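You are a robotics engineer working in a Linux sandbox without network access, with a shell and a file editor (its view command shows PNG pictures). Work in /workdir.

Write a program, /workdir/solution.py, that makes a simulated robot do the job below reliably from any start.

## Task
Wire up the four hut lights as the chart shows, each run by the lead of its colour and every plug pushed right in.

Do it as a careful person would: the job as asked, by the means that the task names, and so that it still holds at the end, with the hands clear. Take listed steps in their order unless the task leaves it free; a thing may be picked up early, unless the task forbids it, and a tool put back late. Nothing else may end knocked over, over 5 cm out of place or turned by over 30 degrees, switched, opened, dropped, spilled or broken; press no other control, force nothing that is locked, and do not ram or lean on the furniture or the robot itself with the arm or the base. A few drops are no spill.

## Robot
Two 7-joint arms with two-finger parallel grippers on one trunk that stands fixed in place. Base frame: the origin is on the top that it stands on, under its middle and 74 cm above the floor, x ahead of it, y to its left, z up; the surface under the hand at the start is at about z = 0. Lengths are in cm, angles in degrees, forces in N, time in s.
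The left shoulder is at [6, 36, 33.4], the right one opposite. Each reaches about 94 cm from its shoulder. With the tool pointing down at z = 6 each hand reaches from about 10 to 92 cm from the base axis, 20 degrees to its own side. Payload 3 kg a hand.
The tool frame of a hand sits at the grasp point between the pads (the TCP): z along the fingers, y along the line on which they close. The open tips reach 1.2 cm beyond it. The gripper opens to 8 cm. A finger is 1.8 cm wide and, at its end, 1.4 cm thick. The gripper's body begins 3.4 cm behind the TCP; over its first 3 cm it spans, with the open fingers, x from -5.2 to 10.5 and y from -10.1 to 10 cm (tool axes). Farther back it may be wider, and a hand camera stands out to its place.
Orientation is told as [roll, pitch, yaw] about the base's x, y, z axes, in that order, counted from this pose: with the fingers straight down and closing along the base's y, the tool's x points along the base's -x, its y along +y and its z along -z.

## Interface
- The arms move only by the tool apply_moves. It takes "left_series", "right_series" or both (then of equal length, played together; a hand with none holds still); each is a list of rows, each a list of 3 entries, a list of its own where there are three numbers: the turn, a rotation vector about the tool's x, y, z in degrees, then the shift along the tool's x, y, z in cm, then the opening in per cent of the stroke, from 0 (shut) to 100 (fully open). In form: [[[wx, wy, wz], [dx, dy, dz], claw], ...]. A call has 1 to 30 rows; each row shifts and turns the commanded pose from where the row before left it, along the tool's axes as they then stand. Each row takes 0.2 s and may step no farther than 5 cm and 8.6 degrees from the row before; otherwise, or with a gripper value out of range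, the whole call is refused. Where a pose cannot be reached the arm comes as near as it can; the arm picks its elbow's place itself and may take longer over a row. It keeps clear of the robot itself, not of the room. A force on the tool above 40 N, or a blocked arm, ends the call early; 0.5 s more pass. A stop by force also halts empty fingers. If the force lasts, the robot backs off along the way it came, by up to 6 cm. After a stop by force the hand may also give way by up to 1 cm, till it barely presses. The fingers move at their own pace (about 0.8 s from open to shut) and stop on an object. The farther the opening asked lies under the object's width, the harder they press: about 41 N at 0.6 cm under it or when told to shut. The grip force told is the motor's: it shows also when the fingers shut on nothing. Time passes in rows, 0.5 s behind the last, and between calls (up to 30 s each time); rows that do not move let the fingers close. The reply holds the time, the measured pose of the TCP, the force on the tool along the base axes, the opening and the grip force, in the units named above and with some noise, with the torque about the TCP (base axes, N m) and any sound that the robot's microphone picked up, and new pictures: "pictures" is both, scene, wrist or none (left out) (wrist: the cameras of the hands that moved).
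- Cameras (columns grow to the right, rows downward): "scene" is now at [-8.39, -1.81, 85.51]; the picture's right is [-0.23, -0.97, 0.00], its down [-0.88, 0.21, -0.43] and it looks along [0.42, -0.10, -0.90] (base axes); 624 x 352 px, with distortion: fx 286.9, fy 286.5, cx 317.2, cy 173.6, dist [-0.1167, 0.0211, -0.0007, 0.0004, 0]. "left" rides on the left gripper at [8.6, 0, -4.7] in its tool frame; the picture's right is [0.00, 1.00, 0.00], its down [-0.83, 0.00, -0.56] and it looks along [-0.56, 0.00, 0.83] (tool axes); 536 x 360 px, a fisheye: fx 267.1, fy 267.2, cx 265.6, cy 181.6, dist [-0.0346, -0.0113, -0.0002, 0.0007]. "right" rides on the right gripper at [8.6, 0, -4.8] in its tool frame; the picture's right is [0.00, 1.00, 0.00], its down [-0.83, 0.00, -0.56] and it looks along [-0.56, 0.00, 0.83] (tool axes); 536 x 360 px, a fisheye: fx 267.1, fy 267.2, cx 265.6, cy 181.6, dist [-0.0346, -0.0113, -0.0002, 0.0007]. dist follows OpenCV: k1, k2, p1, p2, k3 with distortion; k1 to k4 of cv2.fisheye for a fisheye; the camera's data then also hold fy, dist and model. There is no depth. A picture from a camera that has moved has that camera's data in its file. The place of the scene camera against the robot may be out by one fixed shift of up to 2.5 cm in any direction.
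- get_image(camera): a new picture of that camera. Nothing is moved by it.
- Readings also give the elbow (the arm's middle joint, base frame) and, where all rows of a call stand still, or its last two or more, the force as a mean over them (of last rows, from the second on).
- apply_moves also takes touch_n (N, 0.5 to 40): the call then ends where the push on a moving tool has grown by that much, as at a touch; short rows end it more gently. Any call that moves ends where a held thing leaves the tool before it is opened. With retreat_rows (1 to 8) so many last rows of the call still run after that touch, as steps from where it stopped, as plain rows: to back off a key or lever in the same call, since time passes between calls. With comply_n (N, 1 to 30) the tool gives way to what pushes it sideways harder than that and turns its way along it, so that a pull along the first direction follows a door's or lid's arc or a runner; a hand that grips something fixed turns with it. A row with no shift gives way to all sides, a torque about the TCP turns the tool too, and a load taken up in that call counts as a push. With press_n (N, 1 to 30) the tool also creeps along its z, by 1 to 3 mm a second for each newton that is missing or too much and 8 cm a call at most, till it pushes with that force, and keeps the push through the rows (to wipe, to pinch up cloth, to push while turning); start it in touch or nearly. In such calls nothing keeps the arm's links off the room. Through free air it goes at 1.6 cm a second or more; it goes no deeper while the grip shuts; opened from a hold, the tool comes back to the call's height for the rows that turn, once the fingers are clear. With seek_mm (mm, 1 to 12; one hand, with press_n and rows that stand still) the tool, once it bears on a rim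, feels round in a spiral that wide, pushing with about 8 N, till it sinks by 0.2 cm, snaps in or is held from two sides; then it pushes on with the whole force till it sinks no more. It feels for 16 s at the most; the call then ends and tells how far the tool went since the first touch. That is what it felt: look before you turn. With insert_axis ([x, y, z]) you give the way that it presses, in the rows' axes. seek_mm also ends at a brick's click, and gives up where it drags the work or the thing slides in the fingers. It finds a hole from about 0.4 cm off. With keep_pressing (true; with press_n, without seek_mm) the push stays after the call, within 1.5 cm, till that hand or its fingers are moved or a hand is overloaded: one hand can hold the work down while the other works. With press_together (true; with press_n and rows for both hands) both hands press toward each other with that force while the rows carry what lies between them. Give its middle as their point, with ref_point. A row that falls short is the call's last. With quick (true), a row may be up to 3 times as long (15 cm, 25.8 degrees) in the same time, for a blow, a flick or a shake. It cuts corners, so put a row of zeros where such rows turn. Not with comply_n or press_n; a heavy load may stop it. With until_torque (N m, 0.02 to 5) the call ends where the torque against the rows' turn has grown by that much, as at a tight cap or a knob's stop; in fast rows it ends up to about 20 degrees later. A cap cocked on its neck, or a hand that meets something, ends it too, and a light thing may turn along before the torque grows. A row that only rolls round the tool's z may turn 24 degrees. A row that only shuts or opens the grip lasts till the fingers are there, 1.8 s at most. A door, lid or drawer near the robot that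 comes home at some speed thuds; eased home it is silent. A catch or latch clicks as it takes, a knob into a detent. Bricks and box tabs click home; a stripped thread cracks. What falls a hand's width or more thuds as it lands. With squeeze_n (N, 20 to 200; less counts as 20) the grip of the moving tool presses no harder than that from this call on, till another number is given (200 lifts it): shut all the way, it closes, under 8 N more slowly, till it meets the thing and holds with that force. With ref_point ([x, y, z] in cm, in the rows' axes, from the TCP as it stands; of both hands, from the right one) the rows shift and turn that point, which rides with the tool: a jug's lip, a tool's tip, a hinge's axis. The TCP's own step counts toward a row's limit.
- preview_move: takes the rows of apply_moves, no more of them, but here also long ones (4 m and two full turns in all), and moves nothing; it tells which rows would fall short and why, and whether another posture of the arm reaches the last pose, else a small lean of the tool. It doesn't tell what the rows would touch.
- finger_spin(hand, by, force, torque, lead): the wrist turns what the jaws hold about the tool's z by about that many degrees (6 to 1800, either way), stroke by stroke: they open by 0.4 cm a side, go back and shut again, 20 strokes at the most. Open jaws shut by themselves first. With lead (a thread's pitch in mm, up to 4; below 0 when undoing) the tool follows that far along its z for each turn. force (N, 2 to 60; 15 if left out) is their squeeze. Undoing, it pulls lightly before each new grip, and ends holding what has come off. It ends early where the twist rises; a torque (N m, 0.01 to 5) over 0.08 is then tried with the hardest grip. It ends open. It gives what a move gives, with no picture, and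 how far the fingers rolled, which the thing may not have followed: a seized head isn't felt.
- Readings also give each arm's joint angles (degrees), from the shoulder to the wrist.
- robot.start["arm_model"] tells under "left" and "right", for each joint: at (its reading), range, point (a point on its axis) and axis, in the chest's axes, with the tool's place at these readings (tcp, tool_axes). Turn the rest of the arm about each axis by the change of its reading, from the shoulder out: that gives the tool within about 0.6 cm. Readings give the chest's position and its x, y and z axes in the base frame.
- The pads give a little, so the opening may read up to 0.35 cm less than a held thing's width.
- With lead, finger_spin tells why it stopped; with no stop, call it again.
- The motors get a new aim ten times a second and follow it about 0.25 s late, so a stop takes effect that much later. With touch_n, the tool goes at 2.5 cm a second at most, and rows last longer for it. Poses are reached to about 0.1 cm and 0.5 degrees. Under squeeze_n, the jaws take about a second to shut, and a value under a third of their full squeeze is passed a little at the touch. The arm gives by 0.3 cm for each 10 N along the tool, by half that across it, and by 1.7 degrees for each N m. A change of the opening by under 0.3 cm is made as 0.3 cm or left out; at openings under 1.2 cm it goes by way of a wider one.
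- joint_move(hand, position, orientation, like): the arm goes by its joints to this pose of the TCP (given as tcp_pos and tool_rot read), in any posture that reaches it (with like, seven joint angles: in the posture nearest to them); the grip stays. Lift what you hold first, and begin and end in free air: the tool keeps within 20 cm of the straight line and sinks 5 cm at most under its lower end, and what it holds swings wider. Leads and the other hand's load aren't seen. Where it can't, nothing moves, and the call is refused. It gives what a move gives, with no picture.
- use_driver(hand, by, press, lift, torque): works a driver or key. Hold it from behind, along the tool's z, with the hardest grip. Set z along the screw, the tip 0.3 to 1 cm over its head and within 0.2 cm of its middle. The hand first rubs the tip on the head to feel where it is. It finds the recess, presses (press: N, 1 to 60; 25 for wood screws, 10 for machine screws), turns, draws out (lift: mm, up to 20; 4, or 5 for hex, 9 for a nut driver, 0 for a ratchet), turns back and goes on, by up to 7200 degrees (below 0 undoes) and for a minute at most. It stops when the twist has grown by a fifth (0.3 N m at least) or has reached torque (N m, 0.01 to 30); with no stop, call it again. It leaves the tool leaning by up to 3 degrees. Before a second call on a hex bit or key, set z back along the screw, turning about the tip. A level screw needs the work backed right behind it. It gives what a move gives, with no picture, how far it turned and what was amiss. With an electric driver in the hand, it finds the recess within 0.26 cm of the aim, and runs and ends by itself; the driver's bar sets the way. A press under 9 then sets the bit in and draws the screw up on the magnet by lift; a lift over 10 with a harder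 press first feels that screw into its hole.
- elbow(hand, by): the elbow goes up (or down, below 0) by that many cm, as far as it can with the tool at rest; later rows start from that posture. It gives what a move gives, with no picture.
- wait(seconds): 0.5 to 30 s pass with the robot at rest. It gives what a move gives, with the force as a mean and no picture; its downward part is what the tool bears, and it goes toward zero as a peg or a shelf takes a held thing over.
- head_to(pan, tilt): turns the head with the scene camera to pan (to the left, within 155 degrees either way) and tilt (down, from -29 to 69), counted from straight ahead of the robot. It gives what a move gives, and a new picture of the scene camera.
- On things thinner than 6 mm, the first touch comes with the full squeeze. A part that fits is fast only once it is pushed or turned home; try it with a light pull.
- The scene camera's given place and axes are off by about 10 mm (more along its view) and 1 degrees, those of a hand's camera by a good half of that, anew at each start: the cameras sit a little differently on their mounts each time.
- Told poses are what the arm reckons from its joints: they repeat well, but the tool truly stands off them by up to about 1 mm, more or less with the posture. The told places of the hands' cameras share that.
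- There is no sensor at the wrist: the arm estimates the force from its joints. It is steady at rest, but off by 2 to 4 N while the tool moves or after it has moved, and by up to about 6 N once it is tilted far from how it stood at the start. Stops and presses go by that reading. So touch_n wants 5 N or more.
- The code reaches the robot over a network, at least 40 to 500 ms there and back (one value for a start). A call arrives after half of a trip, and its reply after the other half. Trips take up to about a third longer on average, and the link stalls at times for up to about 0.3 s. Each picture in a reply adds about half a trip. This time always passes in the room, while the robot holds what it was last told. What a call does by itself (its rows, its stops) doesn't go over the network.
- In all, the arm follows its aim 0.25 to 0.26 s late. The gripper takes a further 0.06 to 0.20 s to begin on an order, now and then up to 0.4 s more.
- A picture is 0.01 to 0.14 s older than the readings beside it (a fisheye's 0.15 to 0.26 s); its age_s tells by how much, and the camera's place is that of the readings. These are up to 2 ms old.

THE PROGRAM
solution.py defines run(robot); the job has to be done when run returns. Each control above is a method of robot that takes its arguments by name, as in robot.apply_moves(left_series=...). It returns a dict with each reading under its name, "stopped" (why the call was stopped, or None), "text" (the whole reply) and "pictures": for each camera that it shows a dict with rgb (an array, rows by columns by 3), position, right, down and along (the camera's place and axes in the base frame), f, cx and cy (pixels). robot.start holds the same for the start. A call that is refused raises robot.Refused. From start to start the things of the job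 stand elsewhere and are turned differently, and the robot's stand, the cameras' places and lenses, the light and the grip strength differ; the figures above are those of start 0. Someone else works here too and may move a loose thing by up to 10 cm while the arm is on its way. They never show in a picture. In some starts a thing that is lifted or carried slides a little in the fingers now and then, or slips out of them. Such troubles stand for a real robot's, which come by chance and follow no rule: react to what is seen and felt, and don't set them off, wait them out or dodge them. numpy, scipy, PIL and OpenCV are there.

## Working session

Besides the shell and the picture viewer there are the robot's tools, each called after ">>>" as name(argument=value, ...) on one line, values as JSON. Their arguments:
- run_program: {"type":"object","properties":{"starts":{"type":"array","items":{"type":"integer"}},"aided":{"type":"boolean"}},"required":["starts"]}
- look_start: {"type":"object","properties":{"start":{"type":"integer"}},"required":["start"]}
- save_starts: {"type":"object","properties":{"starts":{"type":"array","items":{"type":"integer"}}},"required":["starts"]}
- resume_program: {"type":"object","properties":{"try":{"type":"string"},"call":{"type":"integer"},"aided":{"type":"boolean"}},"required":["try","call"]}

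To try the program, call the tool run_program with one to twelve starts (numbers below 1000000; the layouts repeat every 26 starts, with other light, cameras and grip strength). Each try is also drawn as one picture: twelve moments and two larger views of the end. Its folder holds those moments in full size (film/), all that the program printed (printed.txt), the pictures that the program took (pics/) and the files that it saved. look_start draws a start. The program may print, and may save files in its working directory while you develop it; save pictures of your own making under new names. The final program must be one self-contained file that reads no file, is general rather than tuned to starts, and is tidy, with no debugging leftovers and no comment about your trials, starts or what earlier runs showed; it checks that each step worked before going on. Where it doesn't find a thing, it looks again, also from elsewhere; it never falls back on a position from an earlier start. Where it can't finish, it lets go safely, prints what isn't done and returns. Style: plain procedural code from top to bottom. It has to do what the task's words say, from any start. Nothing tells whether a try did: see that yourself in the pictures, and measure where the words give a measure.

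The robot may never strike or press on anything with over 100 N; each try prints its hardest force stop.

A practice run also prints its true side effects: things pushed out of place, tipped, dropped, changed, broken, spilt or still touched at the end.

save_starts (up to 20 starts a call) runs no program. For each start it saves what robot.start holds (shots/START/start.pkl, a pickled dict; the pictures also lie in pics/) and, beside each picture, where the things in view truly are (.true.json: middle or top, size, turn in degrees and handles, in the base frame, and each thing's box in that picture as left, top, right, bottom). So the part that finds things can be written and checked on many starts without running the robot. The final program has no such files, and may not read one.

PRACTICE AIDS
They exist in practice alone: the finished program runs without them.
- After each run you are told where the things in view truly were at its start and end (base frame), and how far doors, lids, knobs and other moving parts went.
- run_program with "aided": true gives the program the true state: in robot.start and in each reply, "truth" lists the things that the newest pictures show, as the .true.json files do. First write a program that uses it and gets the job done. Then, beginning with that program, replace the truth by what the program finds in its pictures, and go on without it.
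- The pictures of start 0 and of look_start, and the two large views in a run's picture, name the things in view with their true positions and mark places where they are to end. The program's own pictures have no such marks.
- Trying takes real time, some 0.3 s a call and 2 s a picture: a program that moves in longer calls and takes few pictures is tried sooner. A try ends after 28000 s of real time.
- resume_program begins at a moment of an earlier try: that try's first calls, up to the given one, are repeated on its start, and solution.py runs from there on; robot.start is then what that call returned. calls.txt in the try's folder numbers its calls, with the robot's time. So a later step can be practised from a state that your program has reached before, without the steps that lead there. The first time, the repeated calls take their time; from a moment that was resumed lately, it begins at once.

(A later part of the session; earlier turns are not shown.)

```bash
cd /workdir && cat src/p0_head.py src/p1_kin.py src/p2_move.py
```

```text
"""Wire up four hut lights: every lead's two plugs go into the sockets that the chart names.

Lengths are in cm, angles in degrees, forces in N, all in the robot's base frame.
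"""
import heapq
import itertools

import cv2
import numpy as np
from scipy import ndimage
from scipy.linalg import block_diag
from scipy.optimize import least_squares
from scipy.sparse.csgraph import dijkstra
from scipy.spatial.distance import cdist
from scipy.spatial.transform import Rotation

HANDS = ("left", "right")
OTHER = {"left": "right", "right": "left"}
UP = np.array([0.0, 0.0, 1.0])

# A plug, measured along its axis from the middle of its barrel.
PLUG_RADIUS, BARREL_HALF, PIN_END, BOOT_END = 0.7, 1.3, 2.2, -2.3
CORD_LENGTH = 48.5

# The row of boxes, measured along its front from the dimmer's middle socket to the left.
SOCKETS = {"red hut": 33.5, "yellow hut": 24.5, "cells": 15.5, "IN": 8.0, "1": 4.0, "2": 0.0, "3": -4.0, "4": -8.0,
           "green hut": -20.0, "blue hut": -30.0}
SOCKET_HEIGHT, SIDE_WALL, ROW_END, FREE_END = 2.6, -45.5, 37.0, 128.5

# What the program knows: filled in by run().
world = {}


class Setback(Exception):
    """A step did not work; the caller may try it in another way."""


def unit(v):
    return v / np.linalg.norm(v, axis=-1, keepdims=True)


def heading(yaw):
    return np.array([np.cos(np.radians(yaw)), np.sin(np.radians(yaw)), 0.0])


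def yaw_of(v):
    return float(np.degrees(np.arctan2(v[1], v[0])))


def wrap(angle):
    return (angle + 180) % 360 - 180


# ---------------------------------------------------------------- arm geometry

TOOL_DOWN = np.diag([-1.0, 1.0, -1.0])
SHOULDER = {"left": np.array([6.0, 36.0, 33.4]), "right": np.array([6.0, -36.0, 33.4])}
JOINT_SIGN = {"left": np.array([-1.0, 1, -1, 1, -1, 1, -1]), "right": np.ones(7)}
MIRROR = {"left": np.array([1.0, -1, 1]), "right": np.ones(3)}
JOINT_MIN = np.array([-164.0, -99, -164, 6, -164, -33, -209])
JOINT_MAX = np.array([164.0, 99, 164, 174, 164, 179, 119])
PARK = {"left": np.array([-25.0, -50, 0, 140, 0, 90, -20]), "right": np.array([0.0, -60, 0, 110, 0, 60, 0])}
UPPER_ARM, FOREARM, WRIST = np.array([[8.25, 0, 31.6], [-8.25, 0, 38.4], [-8.8, 0, 20.7]])

# Balls that wrap the right arm: link, x, y, z in that link's frame, radius. The left arm is its mirror image.
ARM_BALLS = np.array([
    (0, 0, 0, -33, 8.0), (0, 0, 0, -25, 7.0), (0, 0, 0, -16, 6.3), (0, 0, 0, -8, 6.5), (1, 0, -6, 0, 6.5),
    (1, 0, 6, 0, 6.5), (2, 0, 0, 8, 6.3), (2, 0, 0, 15, 6.3), (2, 0, 0, 22, 6.3), (2, 4, 3, 27, 6.3),
    (3, 0, -5.5, 0, 6.3), (3, 0, 5.5, 0, 6.3), (3, -4, -3, 4, 6.3), (4, 0, 0, -31, 6.2), (4, 0, 0, -26, 6.2),
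    (4, 0, 0, -21, 6.2), (4, 0, 6, -17, 4.5), (4, 0, 8, -12, 3.8), (4, 0, 8, -7, 4.0), (4, 0, 8, 0, 5.2),
    (4, 0, 3, 0, 5.2), (5, 0, -1, 0, 5.3), (5, -8.8, 0, -4, 4.8), (5, -8.8, 0, 0, 4.8), (5, -8.8, 0, 6, 4.5),
    (6, 0, 5.5, -13, 3.3), (6, 0, -5.5, -13, 3.3)])
ARM_LINKS = ARM_BALLS[:, 0].astype(int)
FIXED_BALLS, WRIST_BALLS = 6, 17

# Balls that wrap the gripper's body, the block on its front and the camera at its back.
HAND_BALLS = np.array(
    [(x, y, -4.4, 1.0) for x in (-1.2, 1.2) for y in np.linspace(-9.1, 9.1, 13)]
    + [(0, y, z, 2.3) for y in np.linspace(-8, 8, 5) for z in (-6, -9)]
    + [(-4.9, y, z, 0.3) for y in (-1.4, 0, 1.4) for z in (-4.4, -5.8, -7.3)]
    + [(-3.6, 0, -5.8, 1.6), (8.8, 0, -6.0, 1.8), (5, 0, -7.5, 1.0)])


def hand_balls(gap):
    """The gripper's balls with its fingers open by gap."""
    finger = [(x, y, z, 0.1) for x in (-0.8, 0.8) for y in (0.1, 1.3) for z in (1.1, -0.6)] + [(0, 1.7, -2.5, 1.1)]
    both = [(x, side * (y + gap / 2), z, r) for side in (-1, 1) for x, y, z, r in finger]
    return np.vstack([HAND_BALLS, both])


def tool_axes(yaw, tilt=0.0, roll=0.0):
    """Fingers down, the camera behind them as seen along yaw, the hand leaning back by tilt."""
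    return Rotation.from_euler("ZXY", [yaw, roll, -tilt], degrees=True).as_matrix() @ TOOL_DOWN


def turn_about(axis, angles):
    """Rotation matrices about y (axis 1) or z (axis 2); angles in radians."""
    i, j = (axis + 1) % 3, (axis + 2) % 3
    m = np.zeros((len(angles), 3, 3))
    m[:, axis, axis] = 1
    m[:, i, i] = m[:, j, j] = np.cos(angles)
    m[:, j, i] = np.sin(angles)
    m[:, i, j] = -m[:, j, i]
    return m


def link_frames(hand, postures):
    """Axes and origins of the seven links for each posture; the last link is the tool."""
    angles = np.radians(np.atleast_2d(postures) * JOINT_SIGN[hand])
    axes = [turn_about(2, angles[:, 0])]
    for i in range(1, 7):
        axes.append(axes[-1] @ turn_about(1 if i % 2 else 2, angles[:, i]))
    shoulder = np.tile(SHOULDER[hand], (len(angles), 1))
    elbow = shoulder + axes[2] @ UPPER_ARM
    wrist = elbow + axes[3] @ FOREARM
    origins = [shoulder, shoulder, shoulder, elbow, wrist, wrist, wrist + axes[5] @ WRIST]
    return np.stack(axes, 1), np.stack(origins, 1)


def postures_for(hand, position, axes, step=2.0):
    """All postures that put the tool at this pose, sampled over the last joint."""
    q7 = np.radians(np.arange(JOINT_MIN[6], JOINT_MAX[6], step)) * JOINT_SIGN[hand][6]
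    link6 = axes @ turn_about(2, -q7)
    reach = position - link6 @ WRIST - SHOULDER[hand]
    upper, fore = np.linalg.norm(UPPER_ARM), np.linalg.norm(FOREARM)
    cos4 = ((reach ** 2).sum(1) - upper ** 2 - fore ** 2) / (2 * upper * fore)
    q4 = np.arccos(np.clip(cos4, -1, 1)) + np.arctan(UPPER_ARM[0] / UPPER_ARM[2]) - np.arctan(FOREARM[0] / FOREARM[2])
    in4, in6 = turn_about(1, -q4) @ UPPER_ARM + FOREARM, np.einsum("nji,nj->ni", link6, reach)
    sin5 = -in6[:, 1] / in4[:, 0]
    keep = np.tile(np.flatnonzero((abs(cos4) < 1) & (abs(sin5) < 1)), 2)
    q7, link6, q4, in4, in6, q5 = q7[keep], link6[keep], q4[keep], in4[keep], in6[keep], np.arcsin(sin5[keep])
    q5[len(keep) // 2:] = np.pi - q5[len(keep) // 2:]
    q6 = np.arctan2(in4[:, 0] * np.cos(q5), in4[:, 2]) - np.arctan2(in6[:, 0], in6[:, 2])
    m = link6 @ turn_about(1, -q6) @ turn_about(2, -q5) @ turn_about(1, -q4)
    q1, q3 = np.arctan2(m[:, 1, 2], m[:, 0, 2]), np.arctan2(m[:, 2, 1], -m[:, 2, 0])
    q2 = np.arccos(np.clip(m[:, 2, 2], -1, 1))
    found = np.vstack([np.stack([q1, q2, q3, q4, q5, q6, q7], 1),
                       np.stack([q1 + np.pi, -q2, q3 + np.pi, q4, q5, q6, q7], 1)])
    found = (np.degrees(found) * JOINT_SIGN[hand] - JOINT_MIN) % 360 + JOINT_MIN
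    return found[(found <= JOINT_MAX).all(1)]


def arm_balls(hand, postures, gap):
    """Middles (posture, ball, xyz) and radii of the balls of the arm and then of its gripper."""
    axes, origins = link_frames(hand, postures)
    gripper = hand_balls(gap)
    arm = origins[:, ARM_LINKS] + np.einsum("nbij,bj->nbi", axes[:, ARM_LINKS], ARM_BALLS[:, 1:4] * MIRROR[hand])
    tool = origins[:, 6, None] + gripper[:, :3] @ axes[:, 6].transpose(0, 2, 1)
    return np.concatenate([arm, tool], 1), np.concatenate([ARM_BALLS[:, 4], gripper[:, 3]])


# ---------------------------------------------------------------- room to move

# Balls that wrap the trunk: its foot, the plate on that, and the pole that leans back.
TRUNK_BALLS = np.array([(0, 0, 2, 6.5), (4, 0, 9.5, 4.0), (-5, 0, 9.5, 6.0)]
                       + [(-0.17 * (z - 10), 0, z, 3.5) for z in range(10, 90, 5)])
POSTS = np.vstack([TRUNK_BALLS] + [np.c_[SHOULDER[hand] + ARM_BALLS[:3, 1:4], ARM_BALLS[:3, 4]] for hand in HANDS])

# How far one arm keeps off each ball of the other arm's base.
BASE_MARGINS = 4.0, 3.5, 2.5, 0.0, 1.5, 1.5


def block(middle, yaw, size):
    """An upright box as an obstacle."""
    return np.array([*middle, yaw, *np.asarray(size) / 2], float)


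def box_distance(points, boxes):
    """Distance from each point to the nearest of these boxes; below zero inside."""
    axes = turn_about(2, np.radians(-boxes[:, 3]))
    local = np.float32(axes) @ np.float32(points).reshape(-1, 3).T - np.float32(axes @ boxes[:, :3, None])
    outside = abs(local) - np.float32(boxes[:, 4:, None])
    distances = np.sqrt((np.maximum(outside, 0) ** 2).sum(1)) + np.minimum(outside.max(1), 0)
    return distances.min(0).reshape(points.shape[:-1])


def ball_distance(middles, radii, others, other_radii):
    """For each posture, the least gap between two sets of balls."""
    middles, others = np.float32(middles), np.float32(others)
    square = ((middles ** 2).sum(-1)[..., None, :] + (others ** 2).sum(-1)[..., None]
              - 2 * others @ np.swapaxes(middles, -1, -2))
    return ((np.sqrt(abs(square)) - np.float32(other_radii)[:, None]).min(-2) - radii).min(-1)


def hand_room(position, axes, gap, things=()):
    """How far the gripper at this pose stays off the row, the walls, the robot's fixed parts and these things."""
    balls = hand_balls(gap)
    middles, radii = position + balls[:, :3] @ axes.T, balls[:, 3]
    return min((box_distance(middles, np.vstack([world["blocks"], *things])) - radii).min(),
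               ball_distance(middles, radii, POSTS[:, :3], POSTS[:, 3]) - 1.5)


def clearances(hand, postures, gap, other_posture):
    """For each posture the gaps left: gripper to the room and the table, then the arm's with their margins."""
    postures = np.atleast_2d(postures)
    middles, radii = arm_balls(hand, postures, gap)
    other, other_radii = arm_balls(OTHER[hand], other_posture, 8.0)
    other_radii += np.r_[BASE_MARGINS, np.full(len(other_radii) - FIXED_BALLS, 4.0)]
    count = len(ARM_BALLS)
    room = box_distance(middles[:, FIXED_BALLS:], world["blocks"]) - radii[FIXED_BALLS:]
    far, far_radii = middles[:, WRIST_BALLS:], radii[WRIST_BALLS:]
    return np.stack([
        room[:, count - FIXED_BALLS:].min(1),
        (middles[:, count:, 2] - radii[count:]).min(1),
        room[:, :count - FIXED_BALLS].min(1) - 2.0,
        ball_distance(middles, radii, TRUNK_BALLS[:, :3], TRUNK_BALLS[:, 3]) - 2.5,
        ball_distance(far, far_radii, middles[:, :FIXED_BALLS + 2], radii[:FIXED_BALLS + 2]) - 3.0,
        ball_distance(middles[:, FIXED_BALLS:], radii[FIXED_BALLS:], other[0], other_radii),
        (np.minimum(postures - JOINT_MIN, JOINT_MAX - postures).min(1) - 1.5) / 2.5,
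        np.linalg.norm(postures[:, None] - world["refused"][hand], axis=-1).min(1) / 5 - 4], 1)


def good_postures(hand, poses, gap):
    """Postures at the first pose that also serve the later ones, each with a cost that grows near obstacles."""
    start = last = postures_for(hand, *poses[0])
    cost = np.zeros(len(start))
    for k, pose in enumerate(poses):
        if k and len(start):
            there = postures_for(hand, *pose)
            if not len(there):
                return start[:0], cost[:0]
            apart = np.linalg.norm(last[:, None] - there, axis=-1)
            keep = apart.min(1) < 25 + 6 * np.linalg.norm(pose[0] - poses[k - 1][0])
            start, cost, last = start[keep], cost[keep], there[apart.argmin(1)[keep]]
        if not len(start):
            break
        gaps = clearances(hand, last, gap, PARK[OTHER[hand]])[:, 2:]
        keep = gaps.min(1) > 0
        start, cost, last = start[keep], np.maximum(cost, np.exp(-gaps / 2).sum(1))[keep], last[keep]
    return start, cost + np.maximum(abs(start[:, 2]) - 50, 0) / 80 + np.maximum(15 - start[:, 5], 0) / 40


def off_line(points, corners):
    """How far each point lies from the line through these corners."""
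    legs, offsets = np.diff(corners, axis=0), points[:, None] - corners[:-1]
    shares = np.clip((offsets * legs).sum(-1) / ((legs ** 2).sum(-1) + 1e-6), 0, 1)
    return np.linalg.norm(offsets - shares[..., None] * legs, axis=-1).min(1)


def bend_path(path, shortfall):
    """Bend a path between its ends, so that it is short and lacks no room."""
    count, path, pull = len(path) - 2, path.copy(), 0.02
    chain = pull * np.kron(2 * np.eye(count) - np.eye(count, k=1) - np.eye(count, k=-1), np.eye(7))
    for _ in range(18):
        nudged = path[1:-1] + np.vstack([np.zeros(7), np.eye(7) * 0.2])[:, None]
        tries = 2 * np.maximum(shortfall(nudged.reshape(-1, 7)), 0).reshape(8, count, -1)
        if tries[0].max() < 1.0:
            break
        slope = ((tries[1:] - tries[0]) / 0.2).transpose(1, 0, 2)
        normal = block_diag(*(slope @ slope.transpose(0, 2, 1) + 0.01 * np.eye(7))) + chain
        downhill = (slope @ tries[0][..., None])[..., 0] - pull * np.diff(path, 2, axis=0)
        step = np.linalg.solve(normal, downhill.ravel()).reshape(count, 7)
        path[1:-1] = np.clip(path[1:-1] - step / max(1, abs(step).max() / 12), JOINT_MIN + 1, JOINT_MAX - 1)
    return path


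def corner_cuts(path, allowed):
    """The postures of a path at which the arm has to change its course; None where even a step isn't allowed."""
    route, i = [], 0
    while i < len(path) - 1:
        j = i
        while j < len(path) - 1 and allowed(np.linspace(path[i], path[j + 1], int(abs(path[j + 1] - path[i]).max() / 3) + 3)):
            j += 1
        if j == i:
            return None
        route.append(path[j])
        i = j
    return route


def lacking(hand, ends, gap, other_posture, height):
    """A measure of how far postures fall short of room to travel in; near an end that has little, less is asked."""
    def room(postures):
        return clearances(hand, postures, gap, other_posture) - [2.0, height, 2.0, 1.5, 1.0, 3.0, 0, 0]

    def lack(postures, spare, rise):
        away = np.linalg.norm(postures[:, None] - ends, axis=-1)
        return np.minimum((at_ends - 0.3 + rise * away[..., None]).min(1), spare) - room(postures)

    at_ends = room(ends)
    return lack


def tool_places(hand, postures):
    return link_frames(hand, postures)[1][:, 6]


def plan_path(hand, corners, gap, other_posture):
    """The postures to pass on a clear way from the first corner to the last, or None."""
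    def allowed(postures):
        tool = tool_places(hand, postures)
        return (off_line(tool, tool[[0, -1]]).max() < 12 and tool[:, 2].min() > min(tool[0, 2], tool[-1, 2]) - 3
                and lack(postures, 0.0, 0.02).max() < 0)

    lack = lacking(hand, corners[[0, -1]], gap, other_posture, 7.0)
    along = np.r_[0, np.cumsum(abs(np.diff(corners, axis=0)).max(1) + 1e-6)]
    span = np.linalg.norm(np.diff(tool_places(hand, corners[[0, -1]]), axis=0))
    shares = np.linspace(0, along[-1], int(max(along[-1] / 12, span / 4)) + 3)
    path = np.stack([np.interp(shares, along, corners[:, j]) for j in range(7)], 1)
    for _ in range(2):
        path = bend_path(path, lambda postures: lack(postures, 1.5, 0.1))
        route = corner_cuts(path, allowed)
        if route or lack(path, 0.0, 0.02).max() > 0:
            return route
        path = (np.repeat(path, 2, axis=0)[1:] + np.repeat(path, 2, axis=0)[:-1]) / 2
    return None


def raised(hand, posture):
    """A posture near this one with the hand turned as it is, but well above the table and before the row."""
    axes, origins = link_frames(hand, posture)
    behind, along = row_coordinates(origins[0, 6])
    aim = on_row(min(behind, -9), along, np.clip(origins[0, 6, 2], 22, 40))

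    def misses(other):
        turned, moved = link_frames(hand, other)
        return np.r_[moved[0, 6] - aim, 6 * (turned - axes)[0, 6].ravel(), 0.04 * (other - posture)]

    low, high = JOINT_MIN + 6, JOINT_MAX - 6
    return least_squares(misses, np.clip(posture, low, high), bounds=(low - 1, high + 1), max_nfev=8).x


def plan_travel(hand, start, goals, costs, gap, other_posture, effort=8):
    """A route for the empty hand to one of the goal postures, the cheapest and nearest first; None if there is none."""
    picks = []
    for i in np.argsort(costs + np.linalg.norm(goals - start, axis=1) / 250):
        if len(picks) < 4 and all(abs(goals[i] - goal).max() > 25 for goal in picks):
            picks.append(goals[i])
    chance = np.random.default_rng(0)
    for attempt in range(effort):
        for goal in picks:
            corners = np.linspace(start, goal, 4)
            if attempt % 2:
                corners[1:3] = [raised(hand, start), raised(hand, goal)]
            corners[1:3] += attempt // 2 / 5 * chance.normal(0, 1, 7) * [30, 15, 30, 15, 50, 40, 50]
            route = plan_path(hand, np.clip(corners, JOINT_MIN, JOINT_MAX), gap, other_posture)
            if route:
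                return route
    return None


def carrying_room(hand, postures):
    """The clearances that are to spare while a lead is carried."""
    gaps = clearances(hand, postures.reshape(-1, 7), 1.4, PARK[OTHER[hand]]) - [2.2, 4.0, 1.5, 1.0, 0.3, 2.0, 0, 0]
    return gaps.reshape(*postures.shape[:-1], -1)


def carrying_postures(hand, point, side, axes, leash):
    """Postures with the hand near this point of a track and about so turned, and what their straying costs."""
    anchor, length, held_end, _ = leash
    postures, costs = [np.zeros((0, 7))], [np.zeros(0)]
    outward = unit((point - SHOULDER[hand]) * [1, 1, 0])
    leans = Rotation.from_rotvec([tuck * np.cross(UP, outward) + roll * outward
                                  for tuck in (0, 15, 30, -15) for roll in (0, -18, 18)], degrees=True).as_matrix()
    for aside, height, lean in itertools.product((0, -4, 4), (7, 11, 15), leans):
        place = point + aside * side + height * UP
        behind, along = row_coordinates(place)
        if behind < max(along - ROW_END - 4, 0) - 4 and np.linalg.norm(place + lean @ axes @ held_end - anchor) < length:
            postures.append(postures_for(hand, place, lean @ axes, 8.0))
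            costs.append(np.full(len(postures[-1]), abs(aside) / 20 + abs(height - 10) / 40 + 1 - lean[2, 2]))
    return np.vstack(postures), np.concatenate(costs)


def plan_carry(hand, starts, goals, leash):
    """The cheapest postures that lead from one of the starts to one of the goals along a track, low over the table."""
    ends = np.array([postures[costs.argmin()] for postures, costs in (starts, goals)])
    axes, (first, last) = link_frames(hand, ends)[0][:, 6], tool_places(hand, ends)
    corners = np.array([first, *(point for point in leash[3] if (point - first)[1] * (last - point)[1] > 0), last]) * [1, 1, 0]
    lengths = np.r_[0, np.cumsum(np.linalg.norm(np.diff(corners, axis=0), axis=1) + 1e-6)]
    turn = Rotation.from_matrix(axes[1] @ axes[0].T)
    shares = np.linspace(0, 1, int(max(lengths[-1] / 7, turn.magnitude() / 0.3)) + 3)
    points = np.stack([np.interp(shares * lengths[-1], lengths, corners[:, j]) for j in range(3)], 1)
    sides = unit(np.cross(UP, np.gradient(points, axis=0) + 1e-6))
    paths, totals = starts[0][:, None], starts[1]
    for k in range(1, len(shares)):
        postures, costs = goals
        if k < len(shares) - 1:
            postures, costs = carrying_postures(hand, points[k], sides[k], (turn ** shares[k]).as_matrix() @ axes[0], leash)
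        steps = cdist(paths[:, -1], postures)
        sums = totals[:, None] + np.where(steps < 55, (steps / 60) ** 2, np.inf)
        costs = costs + sums.min(0)
        best = [i for i in np.argsort(costs)[:400] if costs[i] < np.inf]
        if not best:
            return None
        paths = np.hstack([paths[sums.argmin(0)[best]], postures[best, None]])
        before, between, after = carrying_room(hand, np.linspace(paths[:, -2], paths[:, -1], 3))
        keep = (between > np.minimum(np.minimum(before, after), 0) - 0.5).all(1) & ((after > 0).all(1) | (k == len(shares) - 1))
        paths, totals = paths[keep], (costs[best] + 0.2 * np.exp(-abs(after) / 1.5).sum(1))[keep]
        if not keep.any():
            return None
    return paths[totals.argmin()]


def carrying_route(hand, path):
    """The path of a carried lead, with only those stops that keep it on its track and clear of things."""
    def allowed(postures):
        room = carrying_room(hand, postures)
        return (np.ptp(cdist(postures[[0, -1]], path).argmin(1)) < 2
                or ((room > np.minimum(room[[0, -1]].min(0), 0) - 0.3).all()
                    and off_line(tool_places(hand, postures), tool_places(hand, path)).max() < 3))

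    return corner_cuts(path, allowed)


# ---------------------------------------------------------------- moving

STILL = (np.zeros(3), np.zeros(3))


def note(reply):
    """Keep the readings of a reply."""
    if "left_tcp_pos" in reply:
        world["reading"] = reply
    return reply


def reading(hand, name):
    return np.array(world["reading"][f"{hand}_{name}"], float)


def joints(hand):
    return reading(hand, "joint angles")


def finger_gap(hand):
    return float(reading(hand, "finger_gap"))


def tool_pose(hand):
    axes = Rotation.from_euler("xyz", reading(hand, "tool_rot"), degrees=True).as_matrix() @ TOOL_DOWN
    return reading(hand, "tcp_pos"), axes


def play(robot, hand, rows, **options):
    """Play rows of (turn, shift) with the opening that this hand was last given."""
    series = [[[float(v) for v in turn], [float(v) for v in shift], world["opening"][hand]] for turn, shift in rows]
    reply = note(robot.apply_moves(**{f"{hand}_series": series}, **options))
    if reply["stopped"]: dbg("stop", hand, reply["stopped"][:150])
    return reply


def set_fingers(robot, hand, gap):
    if world["opening"][hand] != gap / 0.08:
        world["opening"][hand] = gap / 0.08
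        play(robot, hand, [STILL])


def glide(robot, hand, position, axes=None, step=2.0, **options):
    """Move the tool in a straight line; tells how far from its aim it ended."""
    start, now = tool_pose(hand)
    turn = Rotation.from_matrix(now.T @ (now if axes is None else axes)).as_rotvec(degrees=True)
    count = int(min(30, max(np.linalg.norm(position - start) / step, np.linalg.norm(turn) / 6) + 1))
    rows = []
    for _ in range(count):
        rows.append((turn / count, now.T @ (position - start) / count))
        now = now @ Rotation.from_rotvec(turn / count, degrees=True).as_matrix()
    play(robot, hand, rows, **options)
    return np.linalg.norm(tool_pose(hand)[0] - position)


def is_at(hand, posture):
    """Whether the elbow and the tool stand as in this posture."""
    return abs(np.diff(link_frames(hand, [posture, joints(hand)])[1], axis=0)).max() < 4


def follow(robot, hand, route):
    """Take the arm through the postures of a route, in shorter moves where one is refused; ends where it can't go on."""
    route = list(route)
    while route:
        axes, origins = link_frames(hand, route[0])
        angles = Rotation.from_matrix(axes[0, 6] @ TOOL_DOWN).as_euler("xyz", degrees=True)
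        try:
            reply = note(robot.joint_move(hand=hand, position=origins[0, 6].tolist(), orientation=angles.tolist(),
                                          like=route[0].tolist()))
        except robot.Refused as why:
            dbg("refused", str(why)[:200], hand, joints(hand).round(), route[0].round(), clearances(hand, np.linspace(joints(hand), route[0], 9), 2, joints(OTHER[hand])).min(0)[:7].round(1))
            if np.linalg.norm(route[0] - joints(hand)) > 30:
                route.insert(0, (route[0] + joints(hand)) / 2)
                continue
            world["refused"][hand] = np.vstack([world["refused"][hand], route[0]])
            world["socket postures"].clear()
            return
        if reply["stopped"]:
            dbg("follow stopped", hand, route[0].round(), joints(hand), reply["stopped"])
            raise Setback(f"the {hand} arm was stopped on its way")
        if abs(joints(hand) - route.pop(0)).max() > 15:
            dbg("follow off", hand, joints(hand), len(route))
            return


def travel(robot, hand, goals, costs, leash=None):
    """Take the arm through free air to one of the goal postures."""
    for _ in range(5):
        if leash:
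            path = plan_carry(hand, (joints(hand)[None], np.zeros(1)), (goals, costs), leash)
            route = None if path is None else carrying_route(hand, path)
        else:
            route = plan_travel(hand, joints(hand), goals, costs, finger_gap(hand), joints(OTHER[hand]))
        if not route:
            dbg("no route", hand, joints(hand), len(goals), goals[:1].round(), joints(OTHER[hand]))
            break
        follow(robot, hand, route)
        if is_at(hand, route[-1]) and np.linalg.norm(tool_pose(hand)[0] - link_frames(hand, route[-1])[1][0, 6]) < 0.8:
            return
        costs = costs + 0.5 * (abs(goals - route[-1]).max(1) < 25)
    raise Setback(f"the {hand} arm found no way")


def park(robot, hand):
    if not is_at(hand, PARK[hand]):
        travel(robot, hand, PARK[hand][None], np.zeros(1))


def call_up(robot, hand):
    """Make this the working hand; the other one gets out of its way."""
    park(robot, OTHER[hand])
    world["hands"] = hand, OTHER[hand]
```

```bash
cd /workdir && cat src/p3_see.py src/p4_row.py
```

```text
# ---------------------------------------------------------------- cameras

CAMERA_PLACE, CAMERA_SLANT = np.array([8.6, 0.0, -4.75]), 34.3
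HUES = {"red": 0.0, "yellow": 48.0, "green": 140.0, "blue": 215.0}


def camera_view(picture, error=np.zeros(6)):
    """A picture with its camera shifted and turned by the error of its mount."""
    axes = np.array([picture["right"], picture["down"], picture["along"]], float)
    return dict(picture, place=picture["position"] + error[:3] @ axes,
                axes=Rotation.from_rotvec(error[3:], degrees=True).as_matrix() @ axes)


def take_view(robot, hand):
    """A new picture; the arm rests a moment first, as a picture is older than the pose told with it."""
    note(robot.wait(seconds=0.5))
    picture = note(robot.get_image(camera=hand))["pictures"][hand]
    return camera_view(dict(picture, tool=(*tool_pose(hand), finger_gap(hand))), world["mount"][hand])


def lens(view, off_axis):
    """How far from the picture's middle, in focal lengths, a ray at this angle (radians) lands."""
    k = view["dist"]
    if view["model"] == "fisheye":
        return off_axis * np.polyval([k[3], k[2], k[1], k[0], 1], off_axis ** 2)
    slope = np.tan(np.minimum(off_axis, 1.2))
    return slope * np.polyval([k[4], k[1], k[0], 1], slope ** 2)


def to_pixels(view, points):
    local = (points - view["place"]) @ view["axes"].T
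    across = np.hypot(local[..., 0], local[..., 1]) + 1e-9
    scale = lens(view, np.minimum(np.arctan2(across, local[..., 2]), 1.6)) / across
    return local[..., :2] * scale[..., None] * [view["f"], view["fy"]] + [view["cx"], view["cy"]]


def to_rays(view, pixels):
    flat = (pixels - np.array([view["cx"], view["cy"]])) / [view["f"], view["fy"]]
    radius = np.linalg.norm(flat, axis=-1, keepdims=True) + 1e-9
    angles = np.linspace(0, 1.5, 600)
    angle = np.interp(radius, lens(view, angles), angles)
    return np.concatenate([flat / radius * np.sin(angle), np.cos(angle)], -1) @ view["axes"]


def sample(view, points, image=None, outside=0):
    """What the picture (or an image made from it) shows at a grid of points."""
    pixels = to_pixels(view, points).astype(np.float32)
    return cv2.remap(view["rgb"] if image is None else image, pixels[..., 0], pixels[..., 1], cv2.INTER_LINEAR,
                     borderValue=outside)


def level_grid(xs, ys, z):
    return np.stack(np.broadcast_arrays(xs[:, None], ys, z), -1)


def looking_pose(target, yaw, slant, distance):
    """The tool pose from which the hand's camera looks at target along yaw, slant degrees off straight down."""
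    axes = tool_axes(yaw, slant - CAMERA_SLANT)
    sight = heading(yaw) * np.sin(np.radians(slant)) - UP * np.cos(np.radians(slant))
    return target - distance * sight - axes @ CAMERA_PLACE, axes


def look_at(robot, hand, target, yaw, slant, distance, leeway=1.0):
    """Take a picture of target from about this direction, wherever the arm is at ease."""
    goals, costs = [], []
    for turn, tip, farther in ((0, 0, 0), (12, 0, 0), (-12, 0, 0), (0, -12, 2), (25, -6, 2), (-25, -6, 2),
                               (0, -20, 5), (45, -10, 3), (-45, -10, 3)):
        pose = looking_pose(target, yaw + turn * leeway, slant + tip * (slant > 15), distance + farther)
        if hand_room(*pose, finger_gap(hand)) > 3:
            postures, cost = good_postures(hand, [pose], finger_gap(hand))
            goals.append(postures)
            costs.append(cost + abs(turn) / 100 + abs(tip) / 60)
            if len(cost) and cost.min() < 0.2:
                break
    if not goals:
        raise Setback("no room to look")
    travel(robot, hand, np.vstack(goals), np.concatenate(costs))
    return take_view(robot, hand)


def mount_error(views):
    """The shift and turn of a hand's camera that make rays to the same features in several views meet."""
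    sift, found = cv2.SIFT_create(1500, contrastThreshold=0.02, enable_precise_upscale=True), []
    for view in views:
        grey = cv2.resize(cv2.cvtColor(view["rgb"], cv2.COLOR_RGB2GRAY), None, fx=2, fy=2, interpolation=cv2.INTER_CUBIC)
        points, looks = sift.detectAndCompute(grey, None)
        pixels = np.array([point.pt for point in points]) / 2 - 0.25
        found.append((to_rays(dict(view, axes=np.eye(3)), pixels), looks))
    pairs = []
    for i in range(len(views)):
        for j in range(i):
            for best, second in cv2.BFMatcher().knnMatch(found[i][1], found[j][1], k=2):
                one, two = found[i][0][best.queryIdx], found[j][0][best.trainIdx]
                if best.distance < 0.72 * second.distance and np.linalg.norm(one - two) > 0.012:
                    pairs.append((i, j, *one, *two))
    pairs = np.array(pairs).reshape(-1, 8)

    def misses(error, pairs):
        cameras = [camera_view(view, error) for view in views]
        places, axes = np.array([c["place"] for c in cameras]), np.array([c["axes"] for c in cameras])
        i, j = pairs[:, :2].astype(int).T
        one, two = np.einsum("ni,nij->nj", pairs[:, 2:5], axes[i]), np.einsum("ni,nij->nj", pairs[:, 5:], axes[j])
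        across = np.cross(one, places[j] - places[i]), np.cross(two, places[j] - places[i])
        pixels = views[0]["f"] * (across[0] * two).sum(1) / np.sqrt((across[0] ** 2 + across[1] ** 2).sum(1) + 1e-9)
        return np.r_[pixels, 0.5 * error]

    error = np.zeros(6)
    for limit, scale in ((14, 3.0), (5, 1.0), (2, 0.4)):
        near = pairs[abs(misses(error, pairs)[:-6]) < limit]
        error = least_squares(misses, error, loss="cauchy", f_scale=scale, args=(near,)).x
    dbg("mount", error.round(2), len(near), np.median(abs(misses(error, near))).round(2))
    return error if (abs(misses(error, near)) < 0.8).sum() > 80 and abs(error).max() < 3 else None


# ---------------------------------------------------------------- the row of boxes

def on_row(behind, along, z=0.0):
    """A point given from the foot of the dimmer's front: behind that front, along the row to the left, and up."""
    origin, yaw = world["row"]
    return origin + behind * heading(yaw) + along * heading(yaw + 90) + z * UP


def row_coordinates(points):
    origin, yaw = world["row"]
    return (points - origin) @ heading(yaw), (points - origin) @ heading(yaw + 90)


def at_socket(name, before=0.0):
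    return on_row(-before, SOCKETS[name], SOCKET_HEIGHT)


def set_row(origin, yaw, doubt):
    """Place the row, and with it the chart behind it, the shelf above that, the walls and the things at the table's end."""
    def box(front, back, along, width, low, high):
        size = np.array([back - front, width, high - low]) + 2 * doubt
        return block(on_row((front + back) / 2, along, (low + high) / 2), yaw, size)

    world["row"] = origin, yaw
    huts = [along for name, along in SOCKETS.items() if name.endswith("hut")]
    world["boxes"] = np.array([box(0, 6.5, 0, 20, -4, 5.4), box(0, 6.5, SOCKETS["cells"], 6.4, -4, 4)]
                              + [box(0, 6.5, along, 6.4, -4, 4) for along in huts]
                              + [box(0.3, 6.3, along, 7.2, 4, 11.4) for along in huts])
    room = [box(8.5, 99, ROW_END - 50, 100, -50, 13), box(12, 99, ROW_END - 50, 100, -50, 27),
            box(6, 99, 0, 400, 60, 200), box(32, 99, 0, 400, -50, 200), box(-200, 99, SIDE_WALL - 50, 100, -50, 200),
            box(-200, 99, FREE_END + 50, 100, -50, 9)]
    world["blocks"] = np.vstack([world["boxes"], room])


def colour_strengths(image, white):
    """For each hut's colour, how strongly each pixel of an image shows it."""
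    hue, strength, bright = cv2.split(cv2.cvtColor(np.float32(image / white), cv2.COLOR_RGB2HSV))
    return {colour: strength * (abs(wrap(hue - wanted)) < 25) * (bright > 0.1) for colour, wanted in HUES.items()}


def thickest(strength):
    """The pixel in the middle of the largest spot of a colour."""
    share = cv2.GaussianBlur(np.float32(strength > 0.4), (0, 0), 6)
    return np.unravel_index(share.argmax(), share.shape)


def spot_row(view):
    """Place the row roughly, by the huts' roofs in a picture of the scene camera; tells whether all four showed."""
    grid = level_grid(np.arange(15, 70, 0.4), np.arange(-75, 55, 0.4), 9.0)
    top = sample(view, grid)
    roofs = [grid[thickest(part)] for part in colour_strengths(top, np.median(top[top.any(-1)], axis=0)).values()]
    origin, yaw, misses = lay_row([SOCKETS[f"{colour} hut"] for colour in HUES], np.array(roofs))
    if misses.max() < 2.5:
        set_row(origin - 3.3 * heading(yaw), yaw, 2.0)
    return misses.max() < 2.5


def lay_row(alongs, places, weights=None):
    """Origin and yaw of the row that has these points at these distances along it, and how far each is off."""
    alongs = np.array(alongs)
    yaw = yaw_of(np.polyfit(alongs, places, 1, w=weights)[0]) - 90
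    origins = (places - alongs[:, None] * heading(yaw + 90)) * [1, 1, 0]
    origin = np.average(origins, axis=0, weights=weights)
    return origin, yaw, np.linalg.norm(origins - origin, axis=1)


def socket_strength(view, places):
    """How much the picture at each place differs from a small upright ring around it."""
    tones = np.log(view["rgb"].astype(np.float32) + 12)

    def around(radius, count):
        return np.array([sample(view, places + radius * np.array([0, np.cos(a), np.sin(a)]), tones, (np.nan,) * 3)
                         for a in np.arange(count) * 2 * np.pi / count])

    steps = around(0.65, 8) - around(0.15, 4).mean(0)
    return np.nan_to_num(np.sort((steps * unit(steps.mean(0) + 1e-6)).sum(-1), axis=0)[1])


def find_sockets(views):
    """Place the row exactly, by its sockets in several views; tells whether they showed."""
    step, (origin, yaw), alongs = 0.06, world["row"], np.array(list(SOCKETS.values()))
    xs, ys = origin[0] + np.arange(-6, 6, step), origin[1] + np.arange(-37, 41, step)
    grid = level_grid(xs, ys, SOCKET_HEIGHT)
    weights = np.array([(np.maximum((grid - v["place"])[..., 0], 1) / ((grid - v["place"]) ** 2).sum(-1)) ** 4
                        for v in views])
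    strength = (np.array([socket_strength(view, grid) for view in views]) * weights).sum(0) / weights.sum(0)
    strength = cv2.GaussianBlur(np.float32(strength), (0, 0), 1.5)
    wide = np.sqrt(ndimage.maximum_filter(np.maximum(strength, 0), 5))
    best = 0, None
    for turn in np.arange(-4, 4, 0.2):
        cells = np.int32((origin + alongs[:, None] * heading(yaw + turn + 90) - grid[0, 0])[:, :2] / step)
        shifts = np.mgrid[-75:76:2, -90:91:2].reshape(2, -1).T
        tries = np.clip(cells + shifts[:, None], 6, np.array(wide.shape) - 7)
        score = wide[tries[..., 0], tries[..., 1]].sum(1)
        best = max(best, (score.max(), tries[score.argmax()]), key=lambda pair: pair[0])
    places, peaks = [], []
    for i, j in best[1]:
        patch = strength[i - 6:i + 7, j - 6:j + 7]
        crest = np.maximum(patch - 0.6 * patch.max(), 0) + 1e-9
        places.append(np.average(grid[i - 6:i + 7, j - 6:j + 7].reshape(-1, 3), axis=0, weights=crest.ravel()))
        peaks.append(np.clip(patch.max(), 0.01, 0.5))
    origin, yaw, misses = lay_row(alongs, np.array(places), np.array(peaks))
    dbg("row", origin.round(2), round(yaw, 2), np.round(peaks, 2), misses.round(2))
    found = ((np.array(peaks) > 0.15) & (misses < 0.3)).sum() >= 6
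    if found:
        set_row(origin, yaw, 0.0)
    return found


def read_chart(view):
    """The two sockets that each lead joins on the chart, from right to left; None if the view doesn't show it plainly.

    Between the drawn yellow and green huts, the four coloured lines rise side by side to sockets 1 to 4."""
    heights, alongs = np.meshgrid(np.arange(25, 4, -0.12), np.arange(36, -36, -0.15), indexing="ij")
    sheet = sample(view, on_row(11.3 + 0.73 * heights[..., None], alongs[..., None], heights[..., None]))
    strengths = colour_strengths(sheet, cv2.medianBlur(sheet, 61) + 1.0)
    shares = np.linspace(0.15, 0.85, 141)
    left, right = (np.array(thickest(strengths[colour])) for colour in ("yellow", "green"))
    band = (left + shares[:, None] * (right - left) + np.arange(34, 47)[:, None, None] * [1, 0]).T
    profiles = {colour: ndimage.map_coordinates(strengths[colour], band, order=1).mean(1) for colour in HUES}
    colours = sorted(HUES, key=lambda colour: profiles[colour].argmax())
    steps = np.diff([shares[profiles[colour].argmax()] for colour in colours])
    dbg("chart", colours, steps.round(3).tolist(), [round(float(p.max()), 2) for p in profiles.values()], [round(float(p[abs(np.arange(141) - p.argmax()) > 14].max()), 2) for p in profiles.values()])
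    if min(profile.max() for profile in profiles.values()) < 0.15 or abs(steps - 0.1).max() > 0.035:
        return None
    wiring = {"black": ("cells", "IN"), **{colour: (f"{colour} hut", str(k + 1)) for k, colour in enumerate(colours)}}
    return dict(sorted(wiring.items(), key=lambda lead: max(SOCKETS[name] for name in lead[1])))
```

```bash
cd /workdir && cat src/p5_leads.py src/dbg.py
```

```text
# ---------------------------------------------------------------- seeing the leads

BARE, UNSEEN, CELL = 0, 255, 0.125
MARK = {colour: number + 1 for number, colour in enumerate([*HUES, "black"])}
FAN = np.array([heading(angle)[:2] for angle in range(0, 360, 6)])


def hidden_pixels(view):
    """Where the picture shows the boxes, the robot's own parts or the rim of the lens."""
    hidden = np.zeros(view["rgb"].shape[:2], np.uint8)
    hidden[cv2.dilate(np.uint8(cv2.blur(view["rgb"], (5, 5)).max(-1) < 8), np.ones((15, 15))) > 0] = 1
    lattice = np.mgrid[-1:1:2j, -1:1:5j, -1:1:2j].reshape(3, -1).T
    for box in world["boxes"]:
        corners = box[:3] + (lattice * (box[4:] + 0.25)) @ Rotation.from_euler("z", -box[3], degrees=True).as_matrix()
        corners[:, 2] = np.maximum(corners[:, 2], 0)
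        if ((corners - view["place"]) @ view["axes"][2]).min() > 0:
            cv2.fillConvexPoly(hidden, cv2.convexHull(np.int32(to_pixels(view, corners))), 1)
    position, axes, gap = view["tool"]
    fingers = hand_balls(gap)[len(HAND_BALLS):]
    parts = np.vstack([np.c_[position + fingers[:, :3] @ axes.T, fingers[:, 3] + 0.45], POSTS + [0, 0, 0, 0.5]])
    for part in parts[(parts[:, :3] - view["place"]) @ view["axes"][2] > parts[:, 3]]:
        sight = unit(part[:3] - view["place"])
        across = unit(np.cross(sight, view["axes"][0] + view["axes"][1]))
        rim = part[:3] + part[3] * FAN @ [across, np.cross(sight, across)]
        cv2.fillConvexPoly(hidden, np.int32(to_pixels(view, rim)), 1)
    return hidden > 0


def mark_colours(view):
    """The view with a mark for each pixel: bare table, the colour of a lead, or unseen."""
    def blur(image, spread):
        return cv2.GaussianBlur(np.float32(image), (0, 0), spread)

    hidden, rgb = hidden_pixels(view), blur(view["rgb"], 0.5)
    rays = to_rays(view, np.stack(np.meshgrid(np.arange(rgb.shape[1]), np.arange(rgb.shape[0])), -1))
    behind, along = row_coordinates(view["place"] + rays * view["place"][2] / np.maximum(-rays[..., 2:], 0.02))
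    hidden |= (behind > np.where(along > ROW_END + 2, 16, 7)) | (along < SIDE_WALL + 1)
    pixels_per_cm = view["f"] / max(view["place"][2], 13)
    span = 2 * int(1.3 * pixels_per_cm) + 1
    filled = np.where(hidden[..., None], np.median(view["rgb"][~hidden], axis=0), view["rgb"])
    table = np.float32(cv2.medianBlur(np.uint8(filled), 2 * span + 1)) + 1
    for _ in range(2):
        loss = 1 - rgb / table
        bare = ~hidden & (cv2.dilate(np.uint8((loss.max(-1) > 0.4) | (np.ptp(loss, axis=-1) > 0.14)), np.ones((5, 5))) == 0)
        weight = blur(bare, 0.7 * pixels_per_cm)[..., None] + 0.02
        table = (blur(rgb * bare[..., None], 0.7 * pixels_per_cm) + 0.02 * table) / weight
    loss = (1 - rgb / table) * ~hidden[..., None]
    deepest = cv2.dilate(blur(loss.max(-1), 0.5), np.ones((7, 7)))
    white = np.median(table[~hidden & (table.max(-1) <= np.percentile(table.max(-1)[~hidden], 20))], axis=0)
    unclipped = np.where(table > 245, white * (table / white).max(-1, keepdims=True), table)
    tint = blur(np.where(loss > 0.04, 1 - rgb / unclipped, loss), 1.3)
    hue = cv2.cvtColor(1 - tint, cv2.COLOR_RGB2HSV)[..., 0]
    marks = np.argmin([abs(wrap(hue - wanted)) for wanted in HUES.values()], axis=0) + 1
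    light = rgb.mean(-1) * ~hidden
    around = cv2.morphologyEx(light, cv2.MORPH_CLOSE, cv2.getStructuringElement(cv2.MORPH_ELLIPSE, (span, span)))
    grey = np.ptp(tint, axis=-1) < 0.21 * tint.max(-1)
    marks[grey] = np.where((deepest > 0.45) & (light < 0.7 * around), MARK["black"], BARE)[grey]
    marks[loss.max(-1) < np.clip(0.6 * deepest, 0.24, 0.48)] = BARE
    return dict(view, marks=np.uint8(np.where(hidden, UNSEEN, marks)))


def barrel_outline(view, middle, axis):
    """Pixels all round the outline of a plug's barrel."""
    side = unit(np.cross(axis, UP))
    ring = middle + PLUG_RADIUS * FAN[::2] @ [side, np.cross(side, axis)]
    centre = to_pixels(view, middle)
    rims = to_pixels(view, np.vstack([ring + BARREL_HALF * axis, ring - BARREL_HALF * axis])) - centre
    return centre + FAN * ((rims @ FAN.T).max(0) / np.maximum(FAN @ FAN.T, 1e-3)).min(1)[:, None]


def fit_plug(views, colour, middle, yaw, freedom):
    """Shift and turn a plug till its outline fits the views: its middle, its yaw and the share of outline that fits."""
    fields = []
    for view in views:
        own, scale = view["marks"] == MARK[colour], np.linalg.norm(middle - view["place"]) / view["f"]
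        outside = cv2.distanceTransform(np.uint8(~own & (view["marks"] != UNSEEN)), cv2.DIST_L2, 5)
        inside = cv2.distanceTransform(np.uint8(own), cv2.DIST_L2, 5)
        fields.append(cv2.GaussianBlur(outside - inside, (0, 0), 0.8) * scale)

    def outlines(change):
        change = change * freedom
        return [barrel_outline(view, middle + change[:3], heading(yaw + change[3]))[:, ::-1].T for view in views]

    def misses(change):
        gaps = [ndimage.map_coordinates(field, outline, order=1, mode="nearest")
                for field, outline in zip(fields, outlines(change))]
        return np.r_[np.concatenate(gaps), 0.08 * change]

    change = np.zeros(4)
    for scale in (0.3, 0.1):
        change = least_squares(lambda x: misses(x - 1), change + 1, loss="cauchy", f_scale=scale, diff_step=0.02,
                               max_nfev=25).x - 1
    seen = ndimage.map_coordinates(views[-1]["marks"], outlines(change)[-1], order=0, cval=UNSEEN) != UNSEEN
    fitting = (abs(misses(change)[-4 - len(FAN):-4]) < 0.2) & seen
    change = change * freedom
    return middle + change[:3], wrap(yaw + change[3]), fitting.sum() / max(seen.sum(), len(FAN) / 3)


def marks_in(view, points):
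    return ndimage.map_coordinates(view["marks"], to_pixels(view, points)[:, ::-1].T, order=0, cval=UNSEEN)


def on_map(table, values, points, outside):
    cells = np.atleast_2d(points - table["grid"][0, 0])[:, :2].T / CELL
    return ndimage.map_coordinates(values, cells, order=0, cval=outside).reshape(points.shape[:-1])


def marks_on(table, points):
    return on_map(table, table["marks"], points, UNSEEN)


def foreign(marks, colour):
    return (marks != BARE) & (marks != UNSEEN) & (marks != MARK[colour])


def patch(middle, yaw, along, across):
    """Points that fill a level rectangle, given by its ranges along yaw and across it."""
    steps = [np.linspace(low, high, int((high - low) / 0.15) + 1) for low, high in (along, across)]
    return middle + (steps[0][:, None, None] * heading(yaw) + steps[1][:, None] * heading(yaw + 90)).reshape(-1, 3)


def best_view(views, middle):
    """The view that shows a place from nearest, with least of it hidden."""
    around = patch(middle, 0, (-2, 2), (-2, 2))
    return min(views, key=lambda v: np.linalg.norm(v["place"] - middle) + 40 * (marks_in(v, around) == UNSEEN).mean())


def without_seated(view):
    """The view with the plugs that sit in sockets blanked out."""
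    marks = view["marks"].copy()
    for name in world["seated"]:
        for before in (BARREL_HALF, BARREL_HALF + 0.8):
            outline = np.int32(barrel_outline(view, at_socket(name, before), heading(world["row"][1])))
            cv2.fillPoly(marks, [outline], UNSEEN)
            cv2.polylines(marks, [outline], True, UNSEEN, 3)
    return dict(view, marks=marks)


def map_table(views):
    """The table from above, each place as the nearest view shows it, and the loose plugs on it."""
    views = [without_seated(view) for view in views]
    origin = world["row"][0]
    grid = level_grid(np.arange(3, origin[0] + 14, CELL), origin[1] + np.arange(SIDE_WALL, 78, CELL), 0.3)
    marks, nearest = np.full(grid.shape[:2], UNSEEN, np.uint8), np.full(grid.shape[:2], 52.0)
    for view in views:
        pixels = to_pixels(view, grid).astype(np.float32)
        shown = cv2.remap(view["marks"], pixels[..., 0], pixels[..., 1], cv2.INTER_NEAREST, borderValue=UNSEEN)
        distance = np.linalg.norm(grid - view["place"], axis=-1)
        better = (shown != UNSEEN) & (distance < nearest)
        marks[better], nearest[better] = shown[better], distance[better]
    crowding = {colour: cv2.GaussianBlur(np.float32(foreign(marks, colour)), (0, 0), 1.5 / CELL) for colour in MARK}
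    table = {"grid": grid, "marks": marks, "crowding": crowding, "views": views}
    table["plugs"] = [plug for colour in MARK for plug in find_plugs(table, colour)]
    return table


def plug_near(view, colour, middle):
    """The plug that best fits a blob in a view: its boot and cord tell which way its pin points."""
    def share(yaw, along, across):
        return (marks_in(view, patch(middle, yaw, along, across)) == MARK[colour]).mean()

    yaw = max(range(0, 180, 10), key=lambda yaw: share(yaw, (-2.1, 2.1), (-0.45, 0.45)))
    middle, yaw, fit = fit_plug([view], colour, middle, yaw, [1, 1, 0, 30])
    tails = [share(yaw + turn, (-3.4, -1.9), (-0.6, 0.6)) for turn in (0, 180)]
    barrel = marks_in(view, patch(middle, yaw, (-1.1, 1.1), (-0.5, 0.5)))
    return {"colour": colour, "middle": middle, "yaw": wrap(yaw + 180 * np.argmax(tails)), "view": view,
            "fit": fit * (barrel != BARE).mean() * (barrel != UNSEEN).mean(), "tail": min(np.ptp(tails), 0.25),
            "covered": foreign(barrel, colour).mean()}


def find_plugs(table, colour):
    """The loose plugs of one lead: blobs much thicker than a cord."""
    thick = cv2.GaussianBlur(np.float32(table["marks"] == MARK[colour]), (0, 0), 0.4 / CELL)
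    found, plugs = [], []
    while thick.max() > 0.65 and len(found) < 8:
        cell = np.unravel_index(thick.argmax(), thick.shape)
        blob = np.linalg.norm(table["grid"] - table["grid"][cell], axis=-1) < 1.8
        middle = table["grid"][blob & (thick > 0.6)].mean(0) * [1, 1, 0] + PLUG_RADIUS * UP
        thick[blob] = 0
        found.append(plug_near(best_view(table["views"], middle), colour, middle))
    for plug in sorted(found, key=lambda plug: -plug["fit"] - plug["tail"]):
        if plug["fit"] > 0.5 and all(box_distance(plug["middle"], plug_block(other)[None]) > 0.5 for other in plugs):
            plugs.append(plug)
    return plugs[:2 - len(seated_ends(colour))]


def plug_block(plug):
    return block(plug["middle"] - 0.2 * heading(plug["yaw"]), plug["yaw"], [4.0, 1.3, 1.4])


def seated_ends(colour):
    return [name for name in world["wiring"][colour] if name in world["seated"]]


def trace_cord(table, colour, ends):
    """Points on a lead's cord, the cord's direction at each, and the length of cord from each end to each point."""
    pixels = table["grid"][table["marks"] == MARK[colour]] * [1, 1, 0]
    points, yaws = [end * [1, 1, 0] for end in ends], [0.0] * len(ends)
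    for i in np.unique(np.round(pixels / 1.2), axis=0, return_index=True)[1]:
        near = pixels[np.linalg.norm(pixels - pixels[i], axis=1) < 1.0]
        if len(near) > 20:
            spread, axes = np.linalg.eigh(np.cov(near[:, :2].T))
            if spread[1] > 6 * spread[0]:
                points.append(near.mean(0))
                yaws.append(yaw_of(axes[:, 1]))
    points = np.array(points)
    hops = np.linalg.norm(points[:, None] - points, axis=-1) + 1e-3
    lengths = dijkstra(hops + 0.1 * np.maximum(hops - 2.5, 0) ** 2, indices=range(len(ends)))
    return points[len(ends):], np.array(yaws[len(ends):]), lengths[:, len(ends):]


# ---- debugging helpers
import pickle, time, os
np.set_printoptions(precision=2, suppress=True, linewidth=200)
NSNAP=[0]
def dbg(*a): print('%.0f'%world['reading']['t'],*a,file=open('log.txt','a') if os.path.exists('../../runs') or 1 and os.getcwd()!='/workdir' else None)
def dump(name,x):
    pickle.dump(x,open(f'd{NSNAP[0]:03d}_{name}.pkl','wb')); NSNAP[0]+=1
def snap(robot,cam,name=''):
    r=robot.get_image(camera=cam)
    return r
def st(h,tag=''):
    r=world['reading']
    print(tag,'t',r['t'],h,r[h+'_tcp_pos'],r[h+'_tool_rot'],'F',r[h+'_contact_force'],'gap',r[h+'_finger_gap'],[l[:110] for l in r['text'].split('\n') if not l.startswith(('t:','left_','right_','chest','head','left joints','right joints'))])
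def slim(v): return {k:x for k,x in v.items()}
def say_way(turn,way,cpu):
    G=way["grip"];P=G["plug"]
    dbg("TURN",turn,P["colour"],P["middle"][:2].round(1),round(P["yaw"]),way["hand"],way["socket"] or "tow %s %s to %s"%(G["part"],G["point"][:2].round(1),way["spot"][:2].round(1)),"turn",round(wrap(G["yaw"]-P["yaw"])),"tilt",G["tilt"],"tips",G["tips"],"cost %.2f cpu %.1f"%(way["cost"],cpu))
def save_turn(turn,table,way):
    pickle.dump({'views':world['raw'],'world':{k:v for k,v in world.items() if k not in('reading','socket postures','raw')},'reading':{k:v for k,v in world['reading'].items() if k!='pictures'}},open(f'turn{turn:02d}.pkl','wb'))
    cv2.imwrite(f'turn{turn:02d}.png',draw_turn(turn,table,way))
def draw_turn(turn,table,way):
    PAL=np.zeros((256,3),np.uint8);PAL[:]=(90,60,90);PAL[0]=(235,235,235);PAL[1]=(0,0,230);PAL[2]=(0,190,240);PAL[3]=(0,170,0);PAL[4]=(230,80,0);PAL[5]=(0,0,0)
    im=PAL[table['marks']][::-1,::-1].copy(); g=table['grid'][-1,-1]
    def px(p): return (int((g[1]-p[1])/CELL),int((g[0]-p[0])/CELL))
    for p in table['plugs']: cv2.arrowedLine(im,px(p['middle']),px(p['middle']+4*heading(p['yaw'])),(255,0,255),1,tipLength=.2)
    if way:
        G=way['grip']
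        cv2.line(im,px(G['point']+3*heading(G['yaw']+90)),px(G['point']-3*heading(G['yaw']+90)),(255,255,0),2)
        cv2.line(im,px(G['point']),px(at_socket(way['socket']) if way['socket'] else way['spot']),(160,160,0),1)
    im=im[20:-50].copy()
    cv2.putText(im,str(turn),(4,22),0,.8,(0,255,255),2)
    return im
WIRING={'green': ('green hut', '4'), 'blue': ('blue hut', '2'), 'black': ('cells', 'IN'), 'yellow': ('yellow hut', '1'), 'red': ('red hut', '3')}
world['wiring']=WIRING
```

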